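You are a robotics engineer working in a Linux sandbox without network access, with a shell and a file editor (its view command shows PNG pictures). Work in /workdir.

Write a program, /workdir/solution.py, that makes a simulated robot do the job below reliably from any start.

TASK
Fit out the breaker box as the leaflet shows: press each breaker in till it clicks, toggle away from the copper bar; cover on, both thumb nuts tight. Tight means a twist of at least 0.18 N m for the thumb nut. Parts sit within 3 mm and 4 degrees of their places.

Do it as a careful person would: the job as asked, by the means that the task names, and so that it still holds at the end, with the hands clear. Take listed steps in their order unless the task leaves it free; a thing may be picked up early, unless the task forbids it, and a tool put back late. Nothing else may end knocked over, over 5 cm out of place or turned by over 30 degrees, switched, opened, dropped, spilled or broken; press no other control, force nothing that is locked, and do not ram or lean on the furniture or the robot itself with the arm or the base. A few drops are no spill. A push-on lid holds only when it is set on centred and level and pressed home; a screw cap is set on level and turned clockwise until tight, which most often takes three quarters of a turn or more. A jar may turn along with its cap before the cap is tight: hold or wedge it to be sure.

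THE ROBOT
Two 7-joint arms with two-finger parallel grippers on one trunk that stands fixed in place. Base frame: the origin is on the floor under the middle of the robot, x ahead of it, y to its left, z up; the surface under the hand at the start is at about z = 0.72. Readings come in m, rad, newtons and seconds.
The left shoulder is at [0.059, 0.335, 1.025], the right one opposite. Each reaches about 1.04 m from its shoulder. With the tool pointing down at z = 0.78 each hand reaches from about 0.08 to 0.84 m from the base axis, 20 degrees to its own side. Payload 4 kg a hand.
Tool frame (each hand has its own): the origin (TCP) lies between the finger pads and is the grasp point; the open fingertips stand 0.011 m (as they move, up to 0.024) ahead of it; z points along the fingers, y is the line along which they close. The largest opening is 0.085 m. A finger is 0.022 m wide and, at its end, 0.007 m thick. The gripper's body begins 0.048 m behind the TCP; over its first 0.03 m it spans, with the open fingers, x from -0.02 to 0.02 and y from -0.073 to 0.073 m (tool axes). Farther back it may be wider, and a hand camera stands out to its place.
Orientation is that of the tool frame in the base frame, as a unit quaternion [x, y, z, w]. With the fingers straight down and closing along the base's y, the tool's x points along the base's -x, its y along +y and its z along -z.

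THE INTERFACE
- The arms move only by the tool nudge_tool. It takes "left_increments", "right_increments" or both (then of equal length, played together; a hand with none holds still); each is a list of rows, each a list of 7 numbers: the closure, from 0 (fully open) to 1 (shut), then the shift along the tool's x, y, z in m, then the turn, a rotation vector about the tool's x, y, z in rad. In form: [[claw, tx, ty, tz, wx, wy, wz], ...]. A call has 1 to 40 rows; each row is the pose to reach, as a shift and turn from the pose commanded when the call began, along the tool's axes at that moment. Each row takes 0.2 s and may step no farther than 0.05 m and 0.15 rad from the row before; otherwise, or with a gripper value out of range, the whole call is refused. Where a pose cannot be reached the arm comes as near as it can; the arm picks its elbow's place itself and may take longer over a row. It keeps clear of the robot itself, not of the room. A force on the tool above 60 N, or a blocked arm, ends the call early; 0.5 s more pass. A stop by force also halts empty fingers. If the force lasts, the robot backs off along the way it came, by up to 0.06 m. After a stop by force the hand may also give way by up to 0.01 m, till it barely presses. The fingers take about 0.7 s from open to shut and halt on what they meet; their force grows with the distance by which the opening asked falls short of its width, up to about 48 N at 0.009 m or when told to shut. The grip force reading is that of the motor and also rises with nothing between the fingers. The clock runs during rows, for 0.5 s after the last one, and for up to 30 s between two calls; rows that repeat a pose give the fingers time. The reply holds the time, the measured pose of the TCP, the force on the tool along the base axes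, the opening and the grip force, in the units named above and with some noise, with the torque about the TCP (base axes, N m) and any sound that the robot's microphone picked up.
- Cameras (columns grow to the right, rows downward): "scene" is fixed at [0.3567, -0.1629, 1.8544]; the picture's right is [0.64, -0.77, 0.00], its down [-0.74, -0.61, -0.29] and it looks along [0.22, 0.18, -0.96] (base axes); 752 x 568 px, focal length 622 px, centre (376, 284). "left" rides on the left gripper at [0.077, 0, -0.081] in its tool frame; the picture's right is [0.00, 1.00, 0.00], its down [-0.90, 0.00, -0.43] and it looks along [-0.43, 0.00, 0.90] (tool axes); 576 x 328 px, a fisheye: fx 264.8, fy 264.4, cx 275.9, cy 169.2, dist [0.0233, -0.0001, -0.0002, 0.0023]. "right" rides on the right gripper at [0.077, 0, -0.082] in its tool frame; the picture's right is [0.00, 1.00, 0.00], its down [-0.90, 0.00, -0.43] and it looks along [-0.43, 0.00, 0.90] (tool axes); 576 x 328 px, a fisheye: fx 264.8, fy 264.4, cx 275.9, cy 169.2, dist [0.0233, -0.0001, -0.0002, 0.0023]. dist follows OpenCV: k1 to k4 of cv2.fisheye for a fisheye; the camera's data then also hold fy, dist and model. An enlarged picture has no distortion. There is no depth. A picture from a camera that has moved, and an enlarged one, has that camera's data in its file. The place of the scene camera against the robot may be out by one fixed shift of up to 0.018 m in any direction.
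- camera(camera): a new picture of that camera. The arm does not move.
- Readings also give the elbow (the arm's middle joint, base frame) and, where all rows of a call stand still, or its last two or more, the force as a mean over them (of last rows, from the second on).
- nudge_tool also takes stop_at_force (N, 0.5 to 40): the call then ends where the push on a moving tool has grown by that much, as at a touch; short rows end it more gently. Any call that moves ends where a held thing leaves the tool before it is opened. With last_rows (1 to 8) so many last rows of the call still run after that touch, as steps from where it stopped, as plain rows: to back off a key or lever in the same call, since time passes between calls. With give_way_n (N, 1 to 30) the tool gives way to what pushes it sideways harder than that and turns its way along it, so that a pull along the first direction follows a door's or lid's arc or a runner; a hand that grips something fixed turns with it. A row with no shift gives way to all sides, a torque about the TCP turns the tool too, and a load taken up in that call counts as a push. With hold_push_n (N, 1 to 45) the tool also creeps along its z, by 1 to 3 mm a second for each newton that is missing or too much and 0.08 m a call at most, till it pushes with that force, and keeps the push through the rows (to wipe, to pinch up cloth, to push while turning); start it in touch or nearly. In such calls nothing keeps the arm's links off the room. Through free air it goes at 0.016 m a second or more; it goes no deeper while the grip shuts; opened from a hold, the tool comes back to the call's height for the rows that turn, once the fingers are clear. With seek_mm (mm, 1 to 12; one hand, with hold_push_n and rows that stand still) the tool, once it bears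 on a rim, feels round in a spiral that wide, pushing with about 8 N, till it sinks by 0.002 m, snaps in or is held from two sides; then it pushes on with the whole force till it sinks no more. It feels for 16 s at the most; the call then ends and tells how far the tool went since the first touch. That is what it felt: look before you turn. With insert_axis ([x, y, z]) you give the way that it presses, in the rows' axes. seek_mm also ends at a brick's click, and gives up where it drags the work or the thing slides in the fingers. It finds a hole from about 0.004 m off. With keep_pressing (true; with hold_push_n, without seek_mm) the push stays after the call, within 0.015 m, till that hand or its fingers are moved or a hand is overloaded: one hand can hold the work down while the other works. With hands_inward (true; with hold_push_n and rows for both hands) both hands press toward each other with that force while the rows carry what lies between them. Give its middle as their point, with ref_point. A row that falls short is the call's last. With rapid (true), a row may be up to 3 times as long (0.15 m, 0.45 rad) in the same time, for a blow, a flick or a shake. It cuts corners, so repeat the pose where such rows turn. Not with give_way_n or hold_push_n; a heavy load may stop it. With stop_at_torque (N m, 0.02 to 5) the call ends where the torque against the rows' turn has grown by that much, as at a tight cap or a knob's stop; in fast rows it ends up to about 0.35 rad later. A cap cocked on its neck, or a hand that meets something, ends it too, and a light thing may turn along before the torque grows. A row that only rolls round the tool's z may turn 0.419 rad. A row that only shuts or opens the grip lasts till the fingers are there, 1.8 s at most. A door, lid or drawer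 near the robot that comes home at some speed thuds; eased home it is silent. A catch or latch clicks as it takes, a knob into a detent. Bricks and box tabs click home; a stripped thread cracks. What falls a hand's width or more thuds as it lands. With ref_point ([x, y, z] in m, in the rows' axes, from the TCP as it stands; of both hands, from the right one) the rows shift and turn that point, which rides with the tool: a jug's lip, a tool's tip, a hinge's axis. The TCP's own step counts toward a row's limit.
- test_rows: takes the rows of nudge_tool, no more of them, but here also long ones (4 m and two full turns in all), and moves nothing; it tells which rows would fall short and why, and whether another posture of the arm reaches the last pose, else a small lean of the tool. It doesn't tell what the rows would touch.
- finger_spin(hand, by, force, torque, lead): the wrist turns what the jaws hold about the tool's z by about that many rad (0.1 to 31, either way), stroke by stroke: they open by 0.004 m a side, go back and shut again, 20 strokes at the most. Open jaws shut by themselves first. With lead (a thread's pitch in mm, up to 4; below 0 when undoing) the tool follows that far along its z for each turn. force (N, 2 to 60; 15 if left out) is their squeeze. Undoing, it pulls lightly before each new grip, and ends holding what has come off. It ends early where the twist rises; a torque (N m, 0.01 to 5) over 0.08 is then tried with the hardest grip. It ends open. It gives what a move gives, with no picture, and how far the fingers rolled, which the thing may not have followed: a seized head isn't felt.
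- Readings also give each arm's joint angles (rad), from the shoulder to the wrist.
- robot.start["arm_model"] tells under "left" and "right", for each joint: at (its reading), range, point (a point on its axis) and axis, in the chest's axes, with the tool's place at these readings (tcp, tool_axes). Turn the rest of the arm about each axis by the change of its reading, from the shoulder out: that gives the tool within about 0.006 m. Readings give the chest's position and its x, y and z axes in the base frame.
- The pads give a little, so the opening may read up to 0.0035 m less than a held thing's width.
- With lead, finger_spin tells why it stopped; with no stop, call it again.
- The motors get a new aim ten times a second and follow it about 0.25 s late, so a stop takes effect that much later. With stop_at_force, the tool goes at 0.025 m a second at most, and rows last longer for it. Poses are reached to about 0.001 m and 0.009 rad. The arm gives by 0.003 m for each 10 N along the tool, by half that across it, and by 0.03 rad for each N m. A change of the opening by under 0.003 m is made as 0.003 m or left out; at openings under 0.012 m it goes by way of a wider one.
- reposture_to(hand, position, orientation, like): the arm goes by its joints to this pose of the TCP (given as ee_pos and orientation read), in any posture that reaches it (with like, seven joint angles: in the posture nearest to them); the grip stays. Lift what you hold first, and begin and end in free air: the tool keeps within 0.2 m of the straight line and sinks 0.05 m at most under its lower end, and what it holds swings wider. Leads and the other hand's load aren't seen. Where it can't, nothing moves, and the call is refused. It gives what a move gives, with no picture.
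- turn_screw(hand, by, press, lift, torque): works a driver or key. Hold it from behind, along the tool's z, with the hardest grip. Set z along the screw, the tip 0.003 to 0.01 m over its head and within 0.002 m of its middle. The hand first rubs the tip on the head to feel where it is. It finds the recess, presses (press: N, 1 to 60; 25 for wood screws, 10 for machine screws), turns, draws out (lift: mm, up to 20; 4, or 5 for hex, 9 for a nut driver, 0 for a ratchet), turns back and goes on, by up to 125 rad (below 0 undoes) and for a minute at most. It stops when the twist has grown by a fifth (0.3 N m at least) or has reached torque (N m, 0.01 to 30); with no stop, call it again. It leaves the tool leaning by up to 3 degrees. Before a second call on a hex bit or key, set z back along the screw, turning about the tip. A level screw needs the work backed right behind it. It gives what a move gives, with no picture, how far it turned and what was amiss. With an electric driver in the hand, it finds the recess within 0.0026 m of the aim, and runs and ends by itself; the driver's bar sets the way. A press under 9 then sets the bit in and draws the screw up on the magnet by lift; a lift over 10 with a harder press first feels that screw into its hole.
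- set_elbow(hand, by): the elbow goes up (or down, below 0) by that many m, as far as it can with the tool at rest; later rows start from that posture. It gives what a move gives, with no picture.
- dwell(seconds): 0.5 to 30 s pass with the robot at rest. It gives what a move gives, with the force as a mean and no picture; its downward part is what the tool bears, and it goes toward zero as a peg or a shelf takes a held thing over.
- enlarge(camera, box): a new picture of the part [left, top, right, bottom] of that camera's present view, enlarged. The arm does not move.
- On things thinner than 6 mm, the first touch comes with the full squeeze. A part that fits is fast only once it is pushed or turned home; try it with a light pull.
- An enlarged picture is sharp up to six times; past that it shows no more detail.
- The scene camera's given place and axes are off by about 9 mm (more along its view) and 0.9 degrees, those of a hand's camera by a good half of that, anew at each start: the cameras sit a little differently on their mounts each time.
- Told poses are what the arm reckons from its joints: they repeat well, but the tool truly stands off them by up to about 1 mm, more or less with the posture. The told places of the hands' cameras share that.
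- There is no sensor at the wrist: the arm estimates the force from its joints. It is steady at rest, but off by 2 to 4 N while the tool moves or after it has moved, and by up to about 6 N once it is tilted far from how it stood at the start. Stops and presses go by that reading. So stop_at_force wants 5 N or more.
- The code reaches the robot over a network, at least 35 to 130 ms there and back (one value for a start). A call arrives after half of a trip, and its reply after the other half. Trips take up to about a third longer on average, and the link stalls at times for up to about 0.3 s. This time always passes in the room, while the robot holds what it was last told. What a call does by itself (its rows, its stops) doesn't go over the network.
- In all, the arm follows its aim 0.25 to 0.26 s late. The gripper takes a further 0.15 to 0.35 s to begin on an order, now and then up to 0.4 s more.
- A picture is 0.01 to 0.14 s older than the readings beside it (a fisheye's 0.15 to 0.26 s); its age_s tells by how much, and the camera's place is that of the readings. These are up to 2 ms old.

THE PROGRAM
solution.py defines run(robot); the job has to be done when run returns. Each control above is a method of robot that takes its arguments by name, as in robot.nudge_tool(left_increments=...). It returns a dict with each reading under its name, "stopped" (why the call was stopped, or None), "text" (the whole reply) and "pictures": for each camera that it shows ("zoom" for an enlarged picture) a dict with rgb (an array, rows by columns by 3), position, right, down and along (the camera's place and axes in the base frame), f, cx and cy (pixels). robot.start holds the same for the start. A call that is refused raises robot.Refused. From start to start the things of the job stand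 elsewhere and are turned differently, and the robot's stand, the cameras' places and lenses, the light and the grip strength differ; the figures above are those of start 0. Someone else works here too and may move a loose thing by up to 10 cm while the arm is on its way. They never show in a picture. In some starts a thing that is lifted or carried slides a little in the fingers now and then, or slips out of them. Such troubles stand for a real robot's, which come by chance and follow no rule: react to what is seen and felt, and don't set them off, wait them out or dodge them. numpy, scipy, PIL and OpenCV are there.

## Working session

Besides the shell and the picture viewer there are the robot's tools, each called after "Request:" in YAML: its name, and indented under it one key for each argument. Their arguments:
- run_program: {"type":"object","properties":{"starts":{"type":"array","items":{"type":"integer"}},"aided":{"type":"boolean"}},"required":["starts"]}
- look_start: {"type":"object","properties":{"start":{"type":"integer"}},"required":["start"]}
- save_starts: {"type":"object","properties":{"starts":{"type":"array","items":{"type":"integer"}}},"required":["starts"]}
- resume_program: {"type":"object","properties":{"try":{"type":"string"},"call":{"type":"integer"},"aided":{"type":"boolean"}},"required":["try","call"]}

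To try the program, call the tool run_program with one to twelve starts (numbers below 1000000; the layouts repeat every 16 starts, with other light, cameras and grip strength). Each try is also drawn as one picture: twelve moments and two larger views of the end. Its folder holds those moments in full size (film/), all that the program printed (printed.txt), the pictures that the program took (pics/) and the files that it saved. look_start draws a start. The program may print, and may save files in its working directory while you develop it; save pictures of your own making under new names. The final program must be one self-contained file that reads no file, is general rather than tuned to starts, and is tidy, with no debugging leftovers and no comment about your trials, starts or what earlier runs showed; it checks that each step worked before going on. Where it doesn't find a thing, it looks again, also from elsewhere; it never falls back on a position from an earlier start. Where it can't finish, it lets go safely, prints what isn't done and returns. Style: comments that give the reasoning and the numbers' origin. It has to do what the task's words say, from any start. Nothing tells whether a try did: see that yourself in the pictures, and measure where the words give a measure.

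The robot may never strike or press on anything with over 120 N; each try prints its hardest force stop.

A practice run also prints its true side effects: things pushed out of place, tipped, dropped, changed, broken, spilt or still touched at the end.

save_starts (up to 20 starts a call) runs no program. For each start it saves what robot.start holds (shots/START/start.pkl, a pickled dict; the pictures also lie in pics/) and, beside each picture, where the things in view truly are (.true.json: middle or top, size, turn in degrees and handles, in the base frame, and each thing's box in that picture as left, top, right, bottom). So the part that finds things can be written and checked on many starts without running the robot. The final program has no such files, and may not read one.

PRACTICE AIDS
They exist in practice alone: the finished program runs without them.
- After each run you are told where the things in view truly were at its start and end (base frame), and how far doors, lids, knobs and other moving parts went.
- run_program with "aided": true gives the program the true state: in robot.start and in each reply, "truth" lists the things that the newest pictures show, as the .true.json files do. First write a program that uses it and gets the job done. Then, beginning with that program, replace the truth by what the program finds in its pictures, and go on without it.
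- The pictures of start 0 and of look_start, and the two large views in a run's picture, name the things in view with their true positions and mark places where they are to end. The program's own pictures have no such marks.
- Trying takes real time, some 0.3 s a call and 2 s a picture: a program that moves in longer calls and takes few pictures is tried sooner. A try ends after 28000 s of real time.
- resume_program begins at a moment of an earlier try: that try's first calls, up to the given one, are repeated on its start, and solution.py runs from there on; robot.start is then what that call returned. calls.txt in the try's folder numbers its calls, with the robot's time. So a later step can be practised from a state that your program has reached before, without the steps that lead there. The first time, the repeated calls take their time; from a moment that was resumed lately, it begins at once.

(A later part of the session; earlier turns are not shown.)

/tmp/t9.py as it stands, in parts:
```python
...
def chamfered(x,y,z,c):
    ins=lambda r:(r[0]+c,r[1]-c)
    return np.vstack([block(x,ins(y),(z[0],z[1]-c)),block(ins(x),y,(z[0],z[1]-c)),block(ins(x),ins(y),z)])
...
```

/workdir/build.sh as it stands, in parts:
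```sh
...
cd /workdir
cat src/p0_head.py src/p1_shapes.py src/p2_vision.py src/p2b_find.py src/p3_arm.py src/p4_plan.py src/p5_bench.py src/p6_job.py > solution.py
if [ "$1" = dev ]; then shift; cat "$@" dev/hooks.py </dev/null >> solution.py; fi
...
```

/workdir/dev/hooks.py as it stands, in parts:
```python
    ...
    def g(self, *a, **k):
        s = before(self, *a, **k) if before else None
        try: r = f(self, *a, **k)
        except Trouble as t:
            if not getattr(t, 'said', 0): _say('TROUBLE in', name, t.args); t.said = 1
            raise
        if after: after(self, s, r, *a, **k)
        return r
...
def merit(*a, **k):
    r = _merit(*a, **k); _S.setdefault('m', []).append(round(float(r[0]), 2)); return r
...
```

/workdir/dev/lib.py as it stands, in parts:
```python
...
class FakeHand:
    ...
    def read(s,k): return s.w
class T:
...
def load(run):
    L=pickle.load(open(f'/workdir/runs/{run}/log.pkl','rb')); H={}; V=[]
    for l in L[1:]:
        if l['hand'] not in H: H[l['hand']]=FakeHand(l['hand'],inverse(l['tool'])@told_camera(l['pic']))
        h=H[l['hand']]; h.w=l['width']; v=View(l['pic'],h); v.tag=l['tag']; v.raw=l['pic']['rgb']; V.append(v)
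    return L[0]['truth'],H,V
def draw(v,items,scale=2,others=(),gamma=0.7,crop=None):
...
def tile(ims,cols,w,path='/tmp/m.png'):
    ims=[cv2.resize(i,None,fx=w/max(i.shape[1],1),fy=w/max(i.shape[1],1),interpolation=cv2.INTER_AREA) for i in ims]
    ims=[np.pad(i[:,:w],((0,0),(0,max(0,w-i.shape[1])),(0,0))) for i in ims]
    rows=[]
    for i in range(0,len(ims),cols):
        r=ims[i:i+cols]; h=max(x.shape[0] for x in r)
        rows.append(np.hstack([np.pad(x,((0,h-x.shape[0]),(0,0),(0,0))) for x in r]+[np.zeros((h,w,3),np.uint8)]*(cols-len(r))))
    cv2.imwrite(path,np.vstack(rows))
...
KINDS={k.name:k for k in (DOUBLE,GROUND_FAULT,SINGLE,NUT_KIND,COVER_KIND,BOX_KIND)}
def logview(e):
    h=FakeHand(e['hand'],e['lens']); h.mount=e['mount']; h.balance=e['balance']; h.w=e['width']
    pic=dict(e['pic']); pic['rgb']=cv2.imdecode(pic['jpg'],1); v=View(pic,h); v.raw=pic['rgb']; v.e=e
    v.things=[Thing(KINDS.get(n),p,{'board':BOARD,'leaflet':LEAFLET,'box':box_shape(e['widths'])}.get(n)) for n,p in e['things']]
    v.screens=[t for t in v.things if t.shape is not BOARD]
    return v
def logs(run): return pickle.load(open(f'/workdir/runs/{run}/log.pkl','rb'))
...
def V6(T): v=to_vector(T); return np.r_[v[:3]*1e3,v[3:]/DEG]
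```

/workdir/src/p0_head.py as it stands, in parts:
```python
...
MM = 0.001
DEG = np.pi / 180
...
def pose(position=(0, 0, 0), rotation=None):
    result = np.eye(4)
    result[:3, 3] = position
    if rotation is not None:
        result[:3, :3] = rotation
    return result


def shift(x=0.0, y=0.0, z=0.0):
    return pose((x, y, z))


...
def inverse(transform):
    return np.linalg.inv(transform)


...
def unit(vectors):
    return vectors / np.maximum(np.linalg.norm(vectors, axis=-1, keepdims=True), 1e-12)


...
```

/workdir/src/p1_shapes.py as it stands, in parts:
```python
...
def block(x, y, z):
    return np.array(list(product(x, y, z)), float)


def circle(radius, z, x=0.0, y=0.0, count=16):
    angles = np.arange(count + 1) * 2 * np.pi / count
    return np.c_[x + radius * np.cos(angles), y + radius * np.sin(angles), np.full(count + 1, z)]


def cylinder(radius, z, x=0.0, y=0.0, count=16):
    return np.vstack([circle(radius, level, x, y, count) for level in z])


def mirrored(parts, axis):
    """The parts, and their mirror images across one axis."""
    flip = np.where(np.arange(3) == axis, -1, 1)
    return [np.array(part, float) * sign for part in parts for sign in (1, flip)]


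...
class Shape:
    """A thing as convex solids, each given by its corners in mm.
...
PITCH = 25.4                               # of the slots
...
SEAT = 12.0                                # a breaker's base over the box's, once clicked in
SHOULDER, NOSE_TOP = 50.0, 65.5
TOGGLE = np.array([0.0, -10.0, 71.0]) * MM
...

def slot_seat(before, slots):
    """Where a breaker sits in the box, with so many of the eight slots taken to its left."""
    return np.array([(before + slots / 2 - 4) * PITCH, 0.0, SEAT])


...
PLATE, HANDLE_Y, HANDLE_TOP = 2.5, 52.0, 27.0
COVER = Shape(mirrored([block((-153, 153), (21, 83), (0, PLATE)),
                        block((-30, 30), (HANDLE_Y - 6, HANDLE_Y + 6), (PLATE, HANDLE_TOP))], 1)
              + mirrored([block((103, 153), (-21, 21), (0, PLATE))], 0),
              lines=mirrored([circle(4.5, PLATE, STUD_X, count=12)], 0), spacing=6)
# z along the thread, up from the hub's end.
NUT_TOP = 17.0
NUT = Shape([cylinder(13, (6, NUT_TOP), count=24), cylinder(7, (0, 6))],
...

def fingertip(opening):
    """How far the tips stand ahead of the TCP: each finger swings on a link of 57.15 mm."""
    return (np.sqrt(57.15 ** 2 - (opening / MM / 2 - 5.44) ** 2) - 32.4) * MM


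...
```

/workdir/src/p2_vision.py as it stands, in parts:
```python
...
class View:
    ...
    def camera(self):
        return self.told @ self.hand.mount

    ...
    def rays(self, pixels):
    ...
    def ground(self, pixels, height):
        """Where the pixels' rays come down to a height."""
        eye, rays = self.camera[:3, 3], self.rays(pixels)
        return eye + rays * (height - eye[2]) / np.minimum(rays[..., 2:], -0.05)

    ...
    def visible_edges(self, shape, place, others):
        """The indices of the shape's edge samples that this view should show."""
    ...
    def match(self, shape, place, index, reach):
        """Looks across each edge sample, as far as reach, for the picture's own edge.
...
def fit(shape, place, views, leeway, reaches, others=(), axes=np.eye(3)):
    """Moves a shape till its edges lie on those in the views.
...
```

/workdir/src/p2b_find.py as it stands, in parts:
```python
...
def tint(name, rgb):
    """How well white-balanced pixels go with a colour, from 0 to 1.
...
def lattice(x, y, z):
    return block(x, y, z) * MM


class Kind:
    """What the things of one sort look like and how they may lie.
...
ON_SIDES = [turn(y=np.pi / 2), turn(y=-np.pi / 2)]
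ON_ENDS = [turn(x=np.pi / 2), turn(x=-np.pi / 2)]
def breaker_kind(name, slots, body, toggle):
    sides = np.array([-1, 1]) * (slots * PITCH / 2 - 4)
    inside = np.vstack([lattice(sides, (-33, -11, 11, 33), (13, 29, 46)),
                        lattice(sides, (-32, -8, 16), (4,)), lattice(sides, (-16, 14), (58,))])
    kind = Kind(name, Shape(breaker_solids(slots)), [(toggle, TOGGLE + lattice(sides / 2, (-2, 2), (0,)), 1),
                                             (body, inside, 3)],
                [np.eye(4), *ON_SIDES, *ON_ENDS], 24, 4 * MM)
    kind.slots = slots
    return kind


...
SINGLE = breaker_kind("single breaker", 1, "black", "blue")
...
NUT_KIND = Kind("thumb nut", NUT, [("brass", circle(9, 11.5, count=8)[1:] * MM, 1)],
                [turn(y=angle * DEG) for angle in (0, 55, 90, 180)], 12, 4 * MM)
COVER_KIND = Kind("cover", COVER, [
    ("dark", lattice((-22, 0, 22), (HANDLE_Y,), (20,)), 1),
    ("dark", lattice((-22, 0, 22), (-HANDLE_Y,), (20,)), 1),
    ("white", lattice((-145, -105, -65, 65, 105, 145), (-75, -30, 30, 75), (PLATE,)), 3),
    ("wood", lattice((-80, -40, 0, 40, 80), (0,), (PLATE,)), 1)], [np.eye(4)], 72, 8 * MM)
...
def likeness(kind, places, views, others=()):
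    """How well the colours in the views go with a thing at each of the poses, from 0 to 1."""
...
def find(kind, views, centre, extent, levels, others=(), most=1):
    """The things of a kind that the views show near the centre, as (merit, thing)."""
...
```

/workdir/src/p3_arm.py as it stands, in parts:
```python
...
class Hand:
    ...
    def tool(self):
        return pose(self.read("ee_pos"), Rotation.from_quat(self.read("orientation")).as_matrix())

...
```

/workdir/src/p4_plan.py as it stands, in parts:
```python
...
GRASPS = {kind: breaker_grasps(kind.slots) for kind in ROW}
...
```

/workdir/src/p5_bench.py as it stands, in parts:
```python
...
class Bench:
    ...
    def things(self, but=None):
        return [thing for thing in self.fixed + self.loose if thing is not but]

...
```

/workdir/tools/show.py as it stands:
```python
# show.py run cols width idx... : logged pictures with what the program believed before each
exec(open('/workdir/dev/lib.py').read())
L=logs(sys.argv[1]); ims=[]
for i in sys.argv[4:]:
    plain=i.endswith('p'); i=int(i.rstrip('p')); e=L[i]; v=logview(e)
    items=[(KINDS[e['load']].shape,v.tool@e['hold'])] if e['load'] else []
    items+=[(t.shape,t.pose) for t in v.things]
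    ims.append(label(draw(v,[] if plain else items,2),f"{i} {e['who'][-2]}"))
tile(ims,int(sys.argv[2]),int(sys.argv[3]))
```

View /tmp/m.png

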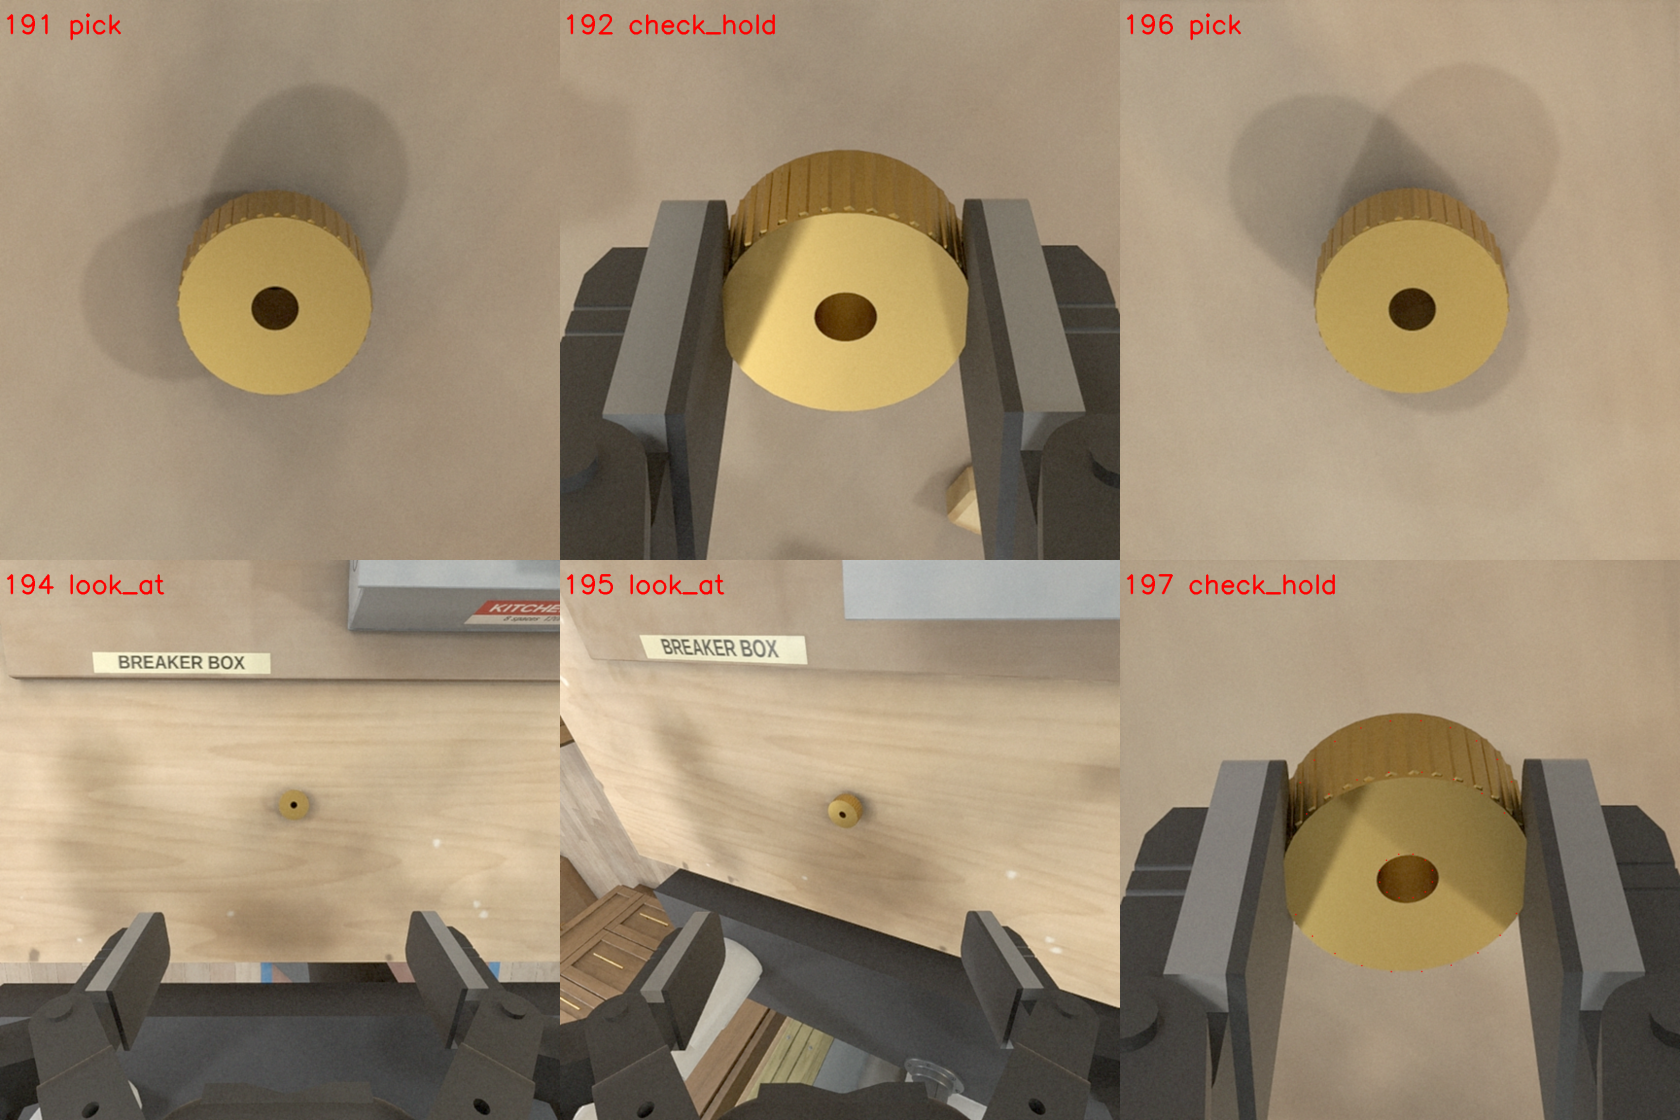

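```bash
cd /workdir && cat > /tmp/t10.py <<'E'
exec(open('/workdir/dev/lib.py').read())
L=logs('009_start0')
def nut(r,z0,rh,top=17,n=48): return Shape([cylinder(r,(z0,top),count=n),cylinder(7,(0,z0))],lines=[circle(rh,top,count=24)],spacing=1.5)
from scipy.optimize import least_squares
for i,c in ((191,(0.729,-0.378)),(196,(0.745,-0.248))):
    v=logview(L[i]); box=v.things[0].pose; print('box z',box[2,3], 'dist',np.linalg.norm(v.camera[:3,3]-[*c,0.749]), 'cam',v.camera[:3,3])
    # top face by threshold
    rgb=v.rgb; g=rgb[...,1]
    br=tint('brass',rgb*v.hand.balance)>0.5
    top=(br&(g>np.percentile(g[br],60)*0.85)).astype(np.uint8)
    cs,h=cv2.findContours(top,cv2.RETR_CCOMP,cv2.CHAIN_APPROX_NONE); cs=sorted(cs,key=len)[::-1][:2]
    for cc in cs:
        p=v.ground(cc[:,0].astype(float),0.749)[:,:2]
        s=least_squares(lambda a:np.linalg.norm(p-a[:2],axis=1)-a[2],[*p.mean(0),.01],loss='soft_l1',f_scale=1e-4); print(i,s.x*1e3)
        if cc is cs[0]: ctr=s.x
    # lowest silhouette
    cs,h=cv2.findContours(br.astype(np.uint8),cv2.RETR_EXTERNAL,cv2.CHAIN_APPROX_NONE); cc=max(cs,key=len)[:,0].astype(float); cc=cc[cc[:,1]<cc[:,1].min()+8]
    for z in (0.734,0.735,0.736,0.737,0.738):
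        print('  z',z,np.linalg.norm(v.ground(cc,z)[:,:2]-ctr[:2],axis=1).mean()*1e3)
print(v.raw.shape,v.focal)
E
python3 /tmp/t10.py; python3 - <<'E'
import json,glob
for s in range(16):
    d=json.load(open(f'/workdir/shots/{s}/pics/000_scene.true.json'))
    d=d if isinstance(d,list) else d['things']
    print(s,[(t['centre'],t['tilt'],t['foot_top_z']) for t in d if t['name']=='thumb nut'])
E
```

```text
box z 0.7334684483510683 dist 0.19941610836529114 cam [ 0.77 -0.44  0.93]
191 [ 729.11 -376.82   13.39]
191 [ 729.04 -376.93    3.54]
  z 0.734 8.737236956048234
  z 0.735 9.046298210227542
  z 0.736 9.3573059128132
  z 0.737 9.670085920331532
  z 0.738 9.984482933903607
box z 0.7334684483510683 dist 0.1981285551348559 cam [ 0.76 -0.16  0.93]
196 [ 744.98 -247.94   13.48]
196 [ 745.02 -247.99    3.55]
  z 0.734 7.815465122150339
  z 0.735 8.191454403762814
  z 0.736 8.569857695875887
  z 0.737 8.95038882217064
  z 0.738 9.332803067315847
(576, 576, 3) [1425.7 1425.7]
0 [([0.729, -0.378, 0.74], 0, [0.732, 0.749]), ([0.745, -0.248, 0.74], 0, [0.732, 0.749])]
1 [([0.734, -0.071, 0.74], 0, [0.732, 0.749]), ([0.765, -0.21, 0.74], 0, [0.732, 0.749])]
2 [([0.816, -0.266, 0.74], 0, [0.732, 0.749]), ([0.762, -0.331, 0.74], 0, [0.732, 0.749])]
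3 [([0.758, -0.385, 0.74], 0, [0.732, 0.749]), ([0.816, -0.351, 0.733], 90, [0.715, 0.751])]
4 [([0.754, 0.085, 0.74], 0, [0.732, 0.749]), ([0.715, -0.259, 0.74], 0, [0.732, 0.749])]
5 [([0.719, -0.158, 0.74], 0, [0.732, 0.749]), ([0.796, -0.38, 0.74], 0, [0.732, 0.749])]
6 [([0.765, -0.476, 0.74], 0, [0.732, 0.749]), ([0.724, -0.219, 0.74], 0, [0.732, 0.749])]
7 [([0.781, -0.392, 0.74], 0, [0.732, 0.749]), ([0.767, -0.339, 0.74], 0, [0.732, 0.749])]
8 [([0.793, -0.318, 0.74], 0, [0.732, 0.749]), ([0.721, -0.24, 0.74], 0, [0.732, 0.749])]
9 [([0.777, -0.297, 0.74], 0, [0.732, 0.749]), ([0.71, -0.062, 0.74], 0, [0.732, 0.749])]
10 [([0.795, -0.385, 0.74], 0, [0.732, 0.749]), ([0.722, -0.21, 0.74], 0, [0.732, 0.749])]
11 [([0.746, -0.213, 0.74], 0, [0.732, 0.749]), ([0.767, -0.435, 0.74], 0, [0.732, 0.749])]
12 [([0.743, -0.146, 0.74], 0, [0.732, 0.749]), ([0.762, -0.372, 0.74], 0, [0.732, 0.749])]
13 [([0.75, -0.223, 0.74], 0, [0.732, 0.749]), ([0.811, -0.385, 0.733], 55, [0.716, 0.751])]
14 [([0.833, -0.363, 0.728], 0, [0.72, 0.737]), ([0.739, -0.153, 0.74], 0, [0.732, 0.749])]
15 [([0.765, -0.431, 0.74], 0, [0.732, 0.749]), ([0.78, -0.383, 0.74], 0, [0.732, 0.749])]
```

```bash
cd /workdir && cat > /tmp/t10.py <<'E'
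exec(open('/workdir/dev/lib.py').read())
L=logs('009_start0')
def nut(r,z0,rh,top=17,n=48): return Shape([cylinder(r,(z0,top),count=n),cylinder(7,(0,z0))],lines=[circle(rh,top,count=24)],spacing=1.5)
ims=[]
def resid(v,shape,P,reach=2.0):
    idx=v.visible_edges(shape,P,()); local,across,d,err,clear,due=v.match(shape,P,idx,reach*MM)
    pts=shape.points[idx]/MM; r=np.linalg.norm(pts[:,:2],axis=1)
    w=across@v.camera[:3,:3].T@P[:3,:3]; rad=np.c_[unit(pts[:,:2]),np.zeros(len(pts))]
    out={}
    for name,m,dirn in (('top',(r>10)&(pts[:,2]>16.9),rad),('hole',r<5,rad),('low',(r>10)&(pts[:,2]<8.1)&(np.abs(shape.tangents[idx][:,2])<.1),np.tile([0,0,1.],(len(pts),1)))):
        k=np.sum(w*dirn,1); m=m&(clear>.5)&(np.abs(k)>.25)
        out[name]=(int(m.sum()),round(float(np.median(d[m]/k[m]/MM)),2)) if m.any() else None
    return out
for r,z0 in ((13.2,4),(13.3,5)):
  sh=nut(r,z0,3.2); top=Shape(plain=[cylinder(r,(z0,17),count=48)],lines=[circle(r,17,count=48),circle(3.2,17,count=24)],spacing=1.5)
  for i,c in ((191,(0.729,-0.378)),(196,(0.745,-0.248))):
    v=logview(L[i]); P=shift(*c,0.7328)
    P,s=fit(sh,P,[v],[.003,.003,1e-5,1e-4,1e-4,1e-4],(3,2,1.5,1,1)); print(i,s,P[:3,3]*1e3,resid(v,sh,P))
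    ims.append(draw(v,[(sh,P)],2,crop=40))
  for i in (192,193,197,198):
    v=logview(L[i]); P=v.tool@inverse(GRASPS[NUT_KIND][0].tool)
    P,s=fit(sh,P,[v],[.003,.003,.004,1e-4,1e-4,1e-4],(4,3,2,1.5,1,1),(),v.tool[:3,:3]); print(i,s,V6(inverse(v.tool)@P@GRASPS[NUT_KIND][0].tool),resid(v,sh,P))
    if i in(192,):ims.append(draw(v,[(sh,P)],2,crop=40))
tile(ims,3,500)
E
python3 /tmp/t10.py
```

```text
191 0.9747009651296458 [ 729.32 -377.27  732.8 ] {'top': (40, 0.42), 'hole': (24, 0.15), 'low': (8, -0.09)}
196 0.9646245868648659 [ 745.11 -247.44  732.8 ] {'top': (42, 0.48), 'hole': (24, 0.16), 'low': (12, -0.01)}
192 0.9834297162573239 [-0.   -0.05 -0.01 -0.    0.   -0.  ] {'top': (37, -0.18), 'hole': (24, 0.09), 'low': (14, -0.05)}
193 0.9737219852313661 [-0.02 -0.03  0.1   0.    0.    0.  ] {'top': (37, -0.27), 'hole': (24, 0.14), 'low': (14, 0.01)}
197 0.8692986233433658 [-0.57  0.16  0.36  0.    0.    0.  ] {'top': (37, -0.33), 'hole': (24, 0.03), 'low': (14, 0.16)}
198 0.8711682946262853 [-0.71  0.13  0.56  0.    0.    0.  ] {'top': (37, -0.37), 'hole': (24, 0.02), 'low': (14, 0.05)}
191 0.97402782295376 [ 729.32 -377.29  732.8 ] {'top': (40, 0.32), 'hole': (24, 0.16), 'low': (8, -0.73)}
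196 0.9863539320127717 [ 745.11 -247.38  732.8 ] {'top': (42, 0.4), 'hole': (24, 0.16), 'low': (12, -0.55)}
192 0.9847293400979903 [ 0.49 -0.05 -0.49 -0.    0.    0.  ] {'top': (36, -0.35), 'hole': (24, 0.12), 'low': (14, -0.37)}
193 0.9623634900112886 [ 0.48 -0.05 -0.34  0.    0.    0.  ] {'top': (36, -0.2), 'hole': (24, 0.13), 'low': (14, -0.28)}
197 0.8391835780631893 [ 0.07  0.13 -0.43  0.    0.    0.  ] {'top': (37, -0.47), 'hole': (24, 0.04), 'low': (14, -0.25)}
198 0.8260540788888222 [ 0.05  0.1  -0.37  0.    0.    0.  ] {'top': (37, -0.58), 'hole': (24, 0.03), 'low': (14, -0.26)}
```

View /tmp/m.png

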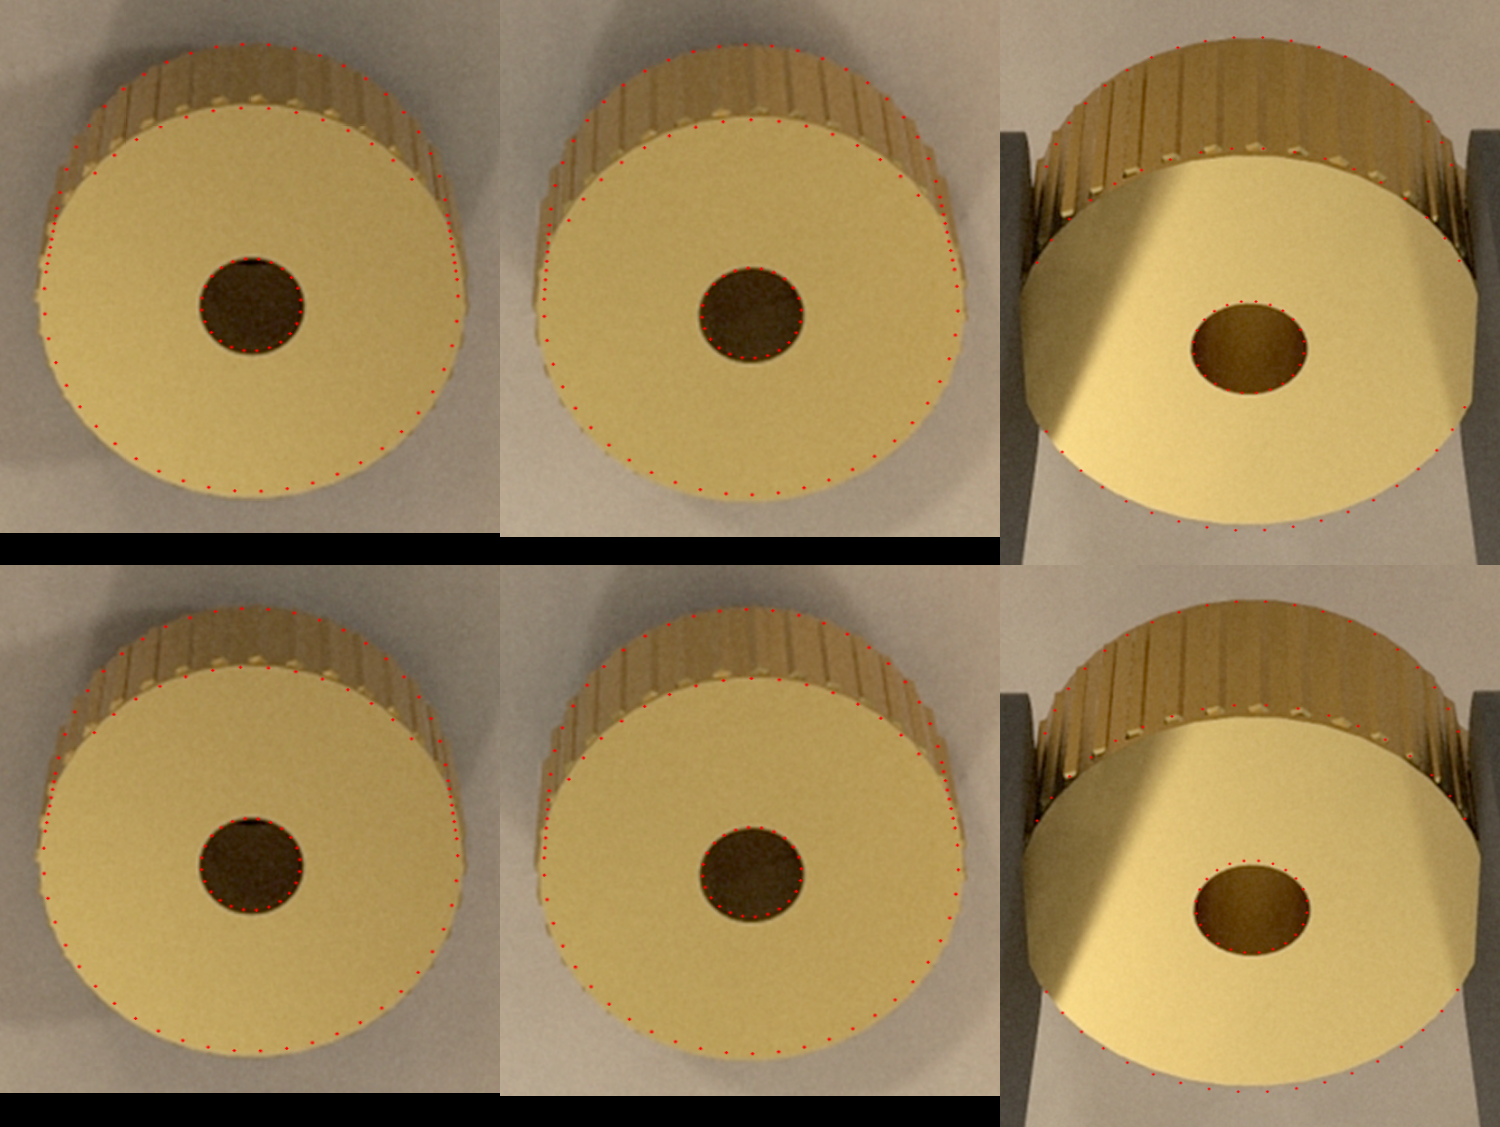

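```bash
cd /workdir && python3 - <<'E'
import re
p='src/p1_shapes.py'; s=open(p).read()
s=s.replace('''def mirrored(parts, axis):''','''def chamfered(x, y, z, size):
    """A block whose upper and upright edges are cut off."""
    inner_x, inner_y, wall = (x[0] + size, x[1] - size), (y[0] + size, y[1] - size), (z[0], z[1] - size)
    return np.vstack([block(x, inner_y, wall), block(inner_x, y, wall), block(inner_x, inner_y, z)])


def mirrored(parts, axis):''')
a=s.index('SHOULDER, NOSE_TOP'); b=s.index('def slot_seat')
s=s[:a]+'''SHOULDER, NOSE_TOP = 50.2, 65.3
TOGGLE = np.array([0.0, -10.0, 71.0]) * MM


def breaker_solids(slots):
    """Body, foot, nose and toggle.

    x across its thickness, y toward the notch for the copper bar, z up from its base.
    """
    def sides(inset):
        return inset - slots * PITCH / 2, slots * PITCH / 2 - inset

    return [block(sides(0.6), (-37, 37), (9.1, SHOULDER)),
            np.vstack([block(sides(1.5), (-37, 21.1), (1.4, 9.1)), block(sides(2.9), (-35.8, 21.1), (0,))]),
            np.vstack([block(sides(1.1), (-20, 20), (SHOULDER, 63.9)), block(sides(1.1), (-18.6, 18.6), (NOSE_TOP,))]),
            chamfered(sides(5.4), (-15, -5), (NOSE_TOP, 74.4), 1.5)]


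def breaker_shape(slots, test_button):
    """A breaker with its rivets, and either a test button or a label and terminal screws."""
    solids = breaker_solids(slots)
    lines = mirrored([circle(2.2, slots * PITCH / 2, y, z, 6)[:, [2, 0, 1]] for y, z in ((28, 42.6), (-27.8, 18))], 0)
    if test_button:
        solids.append(chamfered((-5.9, 5.9), (10, 17), (NOSE_TOP, 68.4), 1))
    else:
        lines.append([(x, y, NOSE_TOP) for x, y in ((-9, -3), (9, -3), (9, 8), (-9, 8), (-9, -3))])
        lines += [circle(4.5, SHOULDER + 0.3, (k + 0.5 - slots / 2) * PITCH, -29, 8) for k in range(slots)]
    return Shape(solids, lines=lines, spacing=3.5)


'''+s[b:]
a=s.index('NUT_TOP = 17.0'); b=s.index('def fingertip')
s=s[:a]+'''HUB, NUT_TOP = 4.0, 17.0
NUT = Shape([cylinder(13.45, (HUB, NUT_TOP), count=24), cylinder(7, (0, HUB))],
            lines=[circle(3.35, level, count=10) for level in (0, NUT_TOP)], spacing=3)


'''+s[b:]
open(p,'w').write(s)
p='src/p2b_find.py'; s=open(p).read()
s=s.replace('''    kind = Kind(name, Shape(breaker_solids(slots)), [(toggle, TOGGLE + lattice(sides / 2, (-2, 2), (0,)), 1),
                                             (body, inside, 3)],
                [np.eye(4), *ON_SIDES, *ON_ENDS], 24, 4 * MM)''','''    paints = [(toggle, TOGGLE + lattice(sides / 2, (-2, 2), (0,)), 1), (body, inside, 3)]
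    kind = Kind(name, breaker_shape(slots, body == "white"), paints, [np.eye(4), *ON_SIDES, *ON_ENDS], 24, 4 * MM)''')
open(p,'w').write(s)
E
cat > /tmp/t11.py <<'E'
exec(open('/workdir/dev/lib.py').read())
L=logs('009_start0'); ims=[]
v=logview(L[188]); P=[t for t in v.things if t.kind is COVER_KIND][0].pose; ims.append(draw(v,[(COVER,P)],2))
for i in (189,190):
    v=logview(L[i]); P=v.tool@L[i]['hold']; P,s=fit(COVER,P,[v],[.003]*3+[.05]*3,(4,3,2,1,1)); print(s); ims.append(draw(v,[(COVER,P),(v.things[0].shape,v.things[0].pose)],2))
v=logview(L[187]); ims.append(draw(v,[(v.things[0].shape,v.things[0].pose)],2))
tile(ims,2,850)
E
python3 /tmp/t11.py
```

```text
0.7051636279167575
0.8037343131834261
```

View /tmp/m.png

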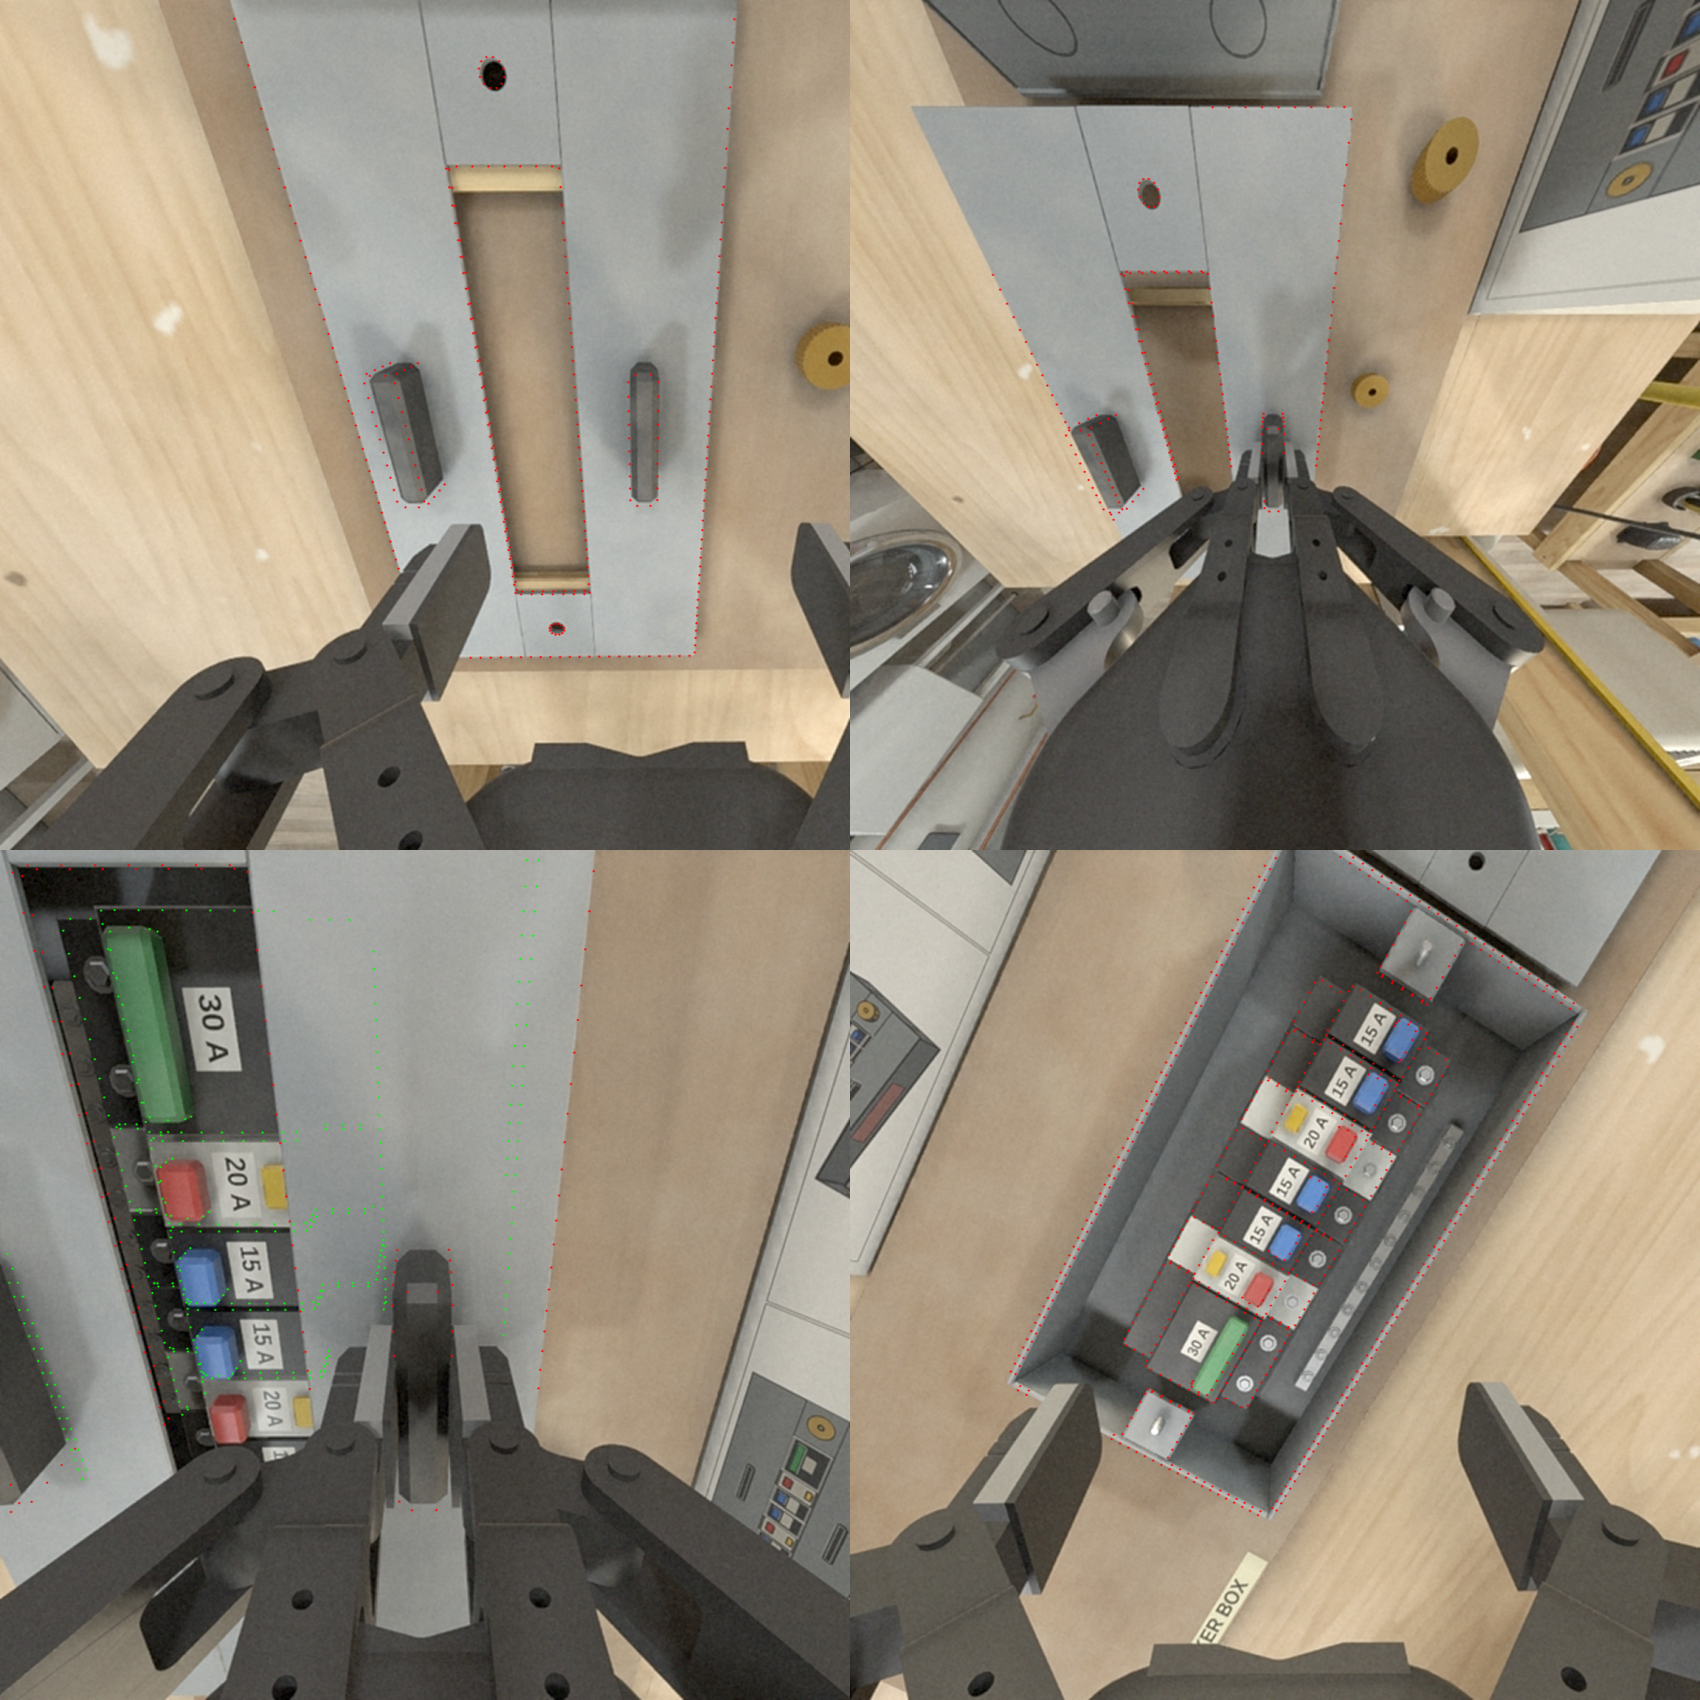

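```bash
cd /workdir && python3 - <<'E'
p='src/p1_shapes.py'; s=open(p).read()
s=s.replace("block((-30, 30), (HANDLE_Y - 6, HANDLE_Y + 6), (PLATE, HANDLE_TOP))], 1)","chamfered((-30, 30), (HANDLE_Y - 6, HANDLE_Y + 6), (PLATE, HANDLE_TOP), 3)], 1)")
open(p,'w').write(s)
E
grep " pic " runs/009_start0/log.txt | awk '$1>760 && $1<790'; grep " pic " runs/009_start0/log.txt | awk '$1>1070 && $1<1110'; python3 tools/show.py 009_start0 3 520 104 105 106 177p 178p 181
```

```text
  763.2 #392 pic 93 l check_hold g
  773.9 #397 pic 94 l look_at take_stock
  777.1 #399 pic 95 l look_at take_stock
  780.8 #401 pic 96 l look_at sweep
  783.1 #403 pic 97 l look_at sweep
  785.3 #405 pic 98 l look_at sweep
 1077.4 #578 pic 176 r pick g
 1082.2 #580 pic 177 r look_at take_stock
 1085.2 #582 pic 178 r look_at take_stock
 1090.8 #584 pic 179 r pick g
 1098.7 #589 pic 180 r check_hold g
 1103.1 #591 pic 181 r check_hold g
 1108.2 #593 pic 182 r check_hold g
```

```bash
cd /workdir && python3 tools/show.py 009_start0 3 480 93 94p 95p 177p 179p 180p
```

```text
(no output)
```

View /tmp/m.png

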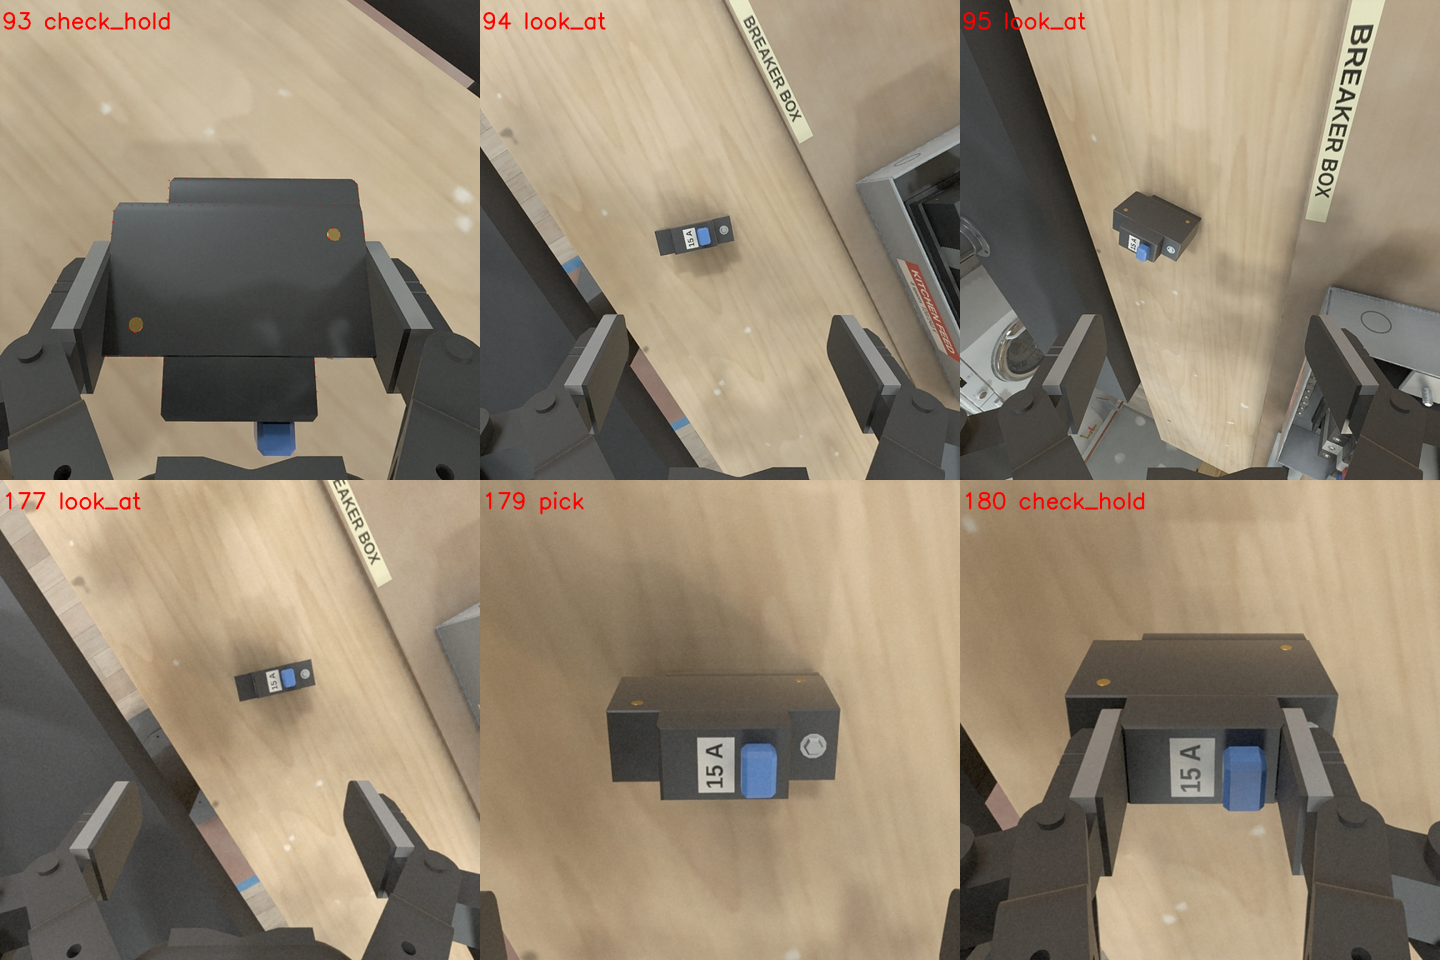

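```bash
cd /workdir && cat > /tmp/t12.py <<'E'
exec(open('/workdir/dev/lib.py').read())
L=logs('009_start0')
for ids in ((94,95),(94,),(95,),(177,178),(176,),(194,195)):
    V=[logview(L[i]) for i in ids]; t=time.time()
    kind=NUT_KIND if ids[0]>190 else SINGLE
    sc=[t for t in V[0].screens if t.kind is not kind]
    r=find(kind,V,(0.38,0.13),(0.3,0.3),[0.7285],sc,1)
    print(ids,[(round(a,2),(b.middle*1e3).round(1),round(np.degrees(np.arccos(b.pose[2,2])))) for a,b in r],round(time.time()-t,1))
# confirm-like ratings and hold ratings
print('pick ratings')
out=[]
for i,e in enumerate(L):
    if e['who'][-2]!='pick': continue
    v=logview(e); ax=v.rays([288,288]); t=min((t for t in v.things if t.kind),key=lambda t:np.linalg.norm(np.cross(t.middle-v.camera[:3,3],ax)))
    oth=[o for o in v.screens if o is not t]
    a,P=merit(t.kind,t.pose,[v],[.003]*3+[4*DEG]*3,(5,4,3,2,1.5,1,1),oth); l=likeness(t.kind,P[None],[v],oth)[0]
    out.append(f"{i}:{t.kind.name[:2]} {a:.2f}/{l:.2f}")
print(' '.join(out))
print('hold ratings'); out=[]
for i,e in enumerate(L):
    if not e['load']: continue
    v=logview(e); k=KINDS[e['load']]
    a,P=merit(k,v.tool@e['hold'],[v],[4*MM,.3*MM,4*MM,.4*DEG,8*DEG,.4*DEG],(4,3,2,1,.7,.7),(),v.tool[:3,:3]); l=likeness(k,P[None],[v])[0]
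    out.append(f"{i}:{k.name[:2]} {a:.2f}/{l:.2f}")
print(' '.join(out))
E
python3 /tmp/t12.py; ls /tmp/t*.py; ls dev tools
```

```text
(94, 95) [(np.float64(0.71), array([341.5, 117.5, 756.3]), 1)] 1.3
(94,) [(np.float64(0.94), array([341.8, 117.3, 757.1]), 2)] 0.7
(95,) [(np.float64(0.7), array([343.1, 119.6, 758.2]), 1)] 0.6
(177, 178) [(np.float64(0.67), array([343.3, 118.5, 758.3]), 1)] 0.6
(176,) [(np.float64(0.65), array([345.3, 117.8, 760.2]), 1)] 0.7
(194, 195) [(np.float64(0.52), array([372.6, 124.5, 735.6]), 53)] 0.2
pick ratings
17:do 0.74/0.81 21:do 0.23/0.62 32:do 0.55/0.67 36:gr 0.75/0.87 41:gr 0.66/0.74 45:si 0.94/1.00 48:si 0.61/0.69 52:si 0.78/0.92 55:si 0.81/0.87 58:si 0.60/0.68 62:gr 0.84/1.00 65:gr 0.82/0.93 68:gr 0.64/0.74 72:si 0.60/0.66 75:si 0.85/0.91 78:si 0.60/0.67 82:si 0.69/0.74 89:si 0.58/0.66 92:si 0.86/0.98 176:si 0.18/0.68 179:si 0.58/0.67 183:si 0.62/0.69 188:co 0.88/0.93 191:th 0.90/0.94 196:th 0.96/0.99
hold ratings
18:do 0.78/0.82 19:do 0.55/0.72 20:do 0.66/0.84 33:do 0.57/0.60 34:do 0.80/0.99 35:do 0.82/0.98 37:gr 0.37/0.37 38:gr 0.16/0.44 39:gr 0.58/0.63 40:gr 0.56/0.66 42:gr 0.66/0.81 43:gr 0.61/0.74 44:gr 0.62/0.70 46:si 0.94/0.96 47:si 0.94/0.96 49:si 0.56/0.58 50:si 0.81/0.96 51:si 0.86/0.95 53:si 0.85/0.90 54:si 0.81/0.89 56:si 0.81/0.85 57:si 0.60/0.67 59:si 0.59/0.60 60:si 0.72/0.94 61:si 0.79/0.92 63:gr 0.83/1.00 64:gr 0.89/1.00 66:gr 0.77/0.80 67:gr 0.71/0.76 69:gr 0.63/0.84 70:gr 0.65/0.78 71:gr 0.70/0.80 73:si 0.63/0.66 74:si 0.55/0.60 76:si 0.95/0.95 77:si 0.64/0.65 79:si 0.55/0.57 80:si 0.82/0.96 81:si 0.85/0.96 83:si 0.57/0.69 84:si 0.18/0.46 85:si 0.37/0.67 86:si 0.59/0.66 90:si 0.63/0.68 91:si 0.56/0.61 93:si 0.60/0.73 180:si 0.44/0.46 181:si 0.27/0.63 182:si 0.56/0.57 184:si 0.61/0.62 185:si 0.88/0.99 186:si 0.89/0.98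 189:co 0.79/0.88 190:co 0.34/0.35 192:th 0.94/0.94 193:th 0.92/0.93 197:th 0.94/0.95 198:th 0.96/0.97 199:th 0.98/1.00 200:th 0.93/0.95
/tmp/t1.py
/tmp/t10.py
/tmp/t11.py
/tmp/t12.py
/tmp/t2.py
/tmp/t3.py
/tmp/t4.py
/tmp/t5.py
/tmp/t6.py
/tmp/t7.py
/tmp/t8.py
/tmp/t9.py
dev:
base0.py
collect.py
hooks.py
lib.py
lib_head.txt
meas.py

tools:
dump.py
mont.py
show.py
```

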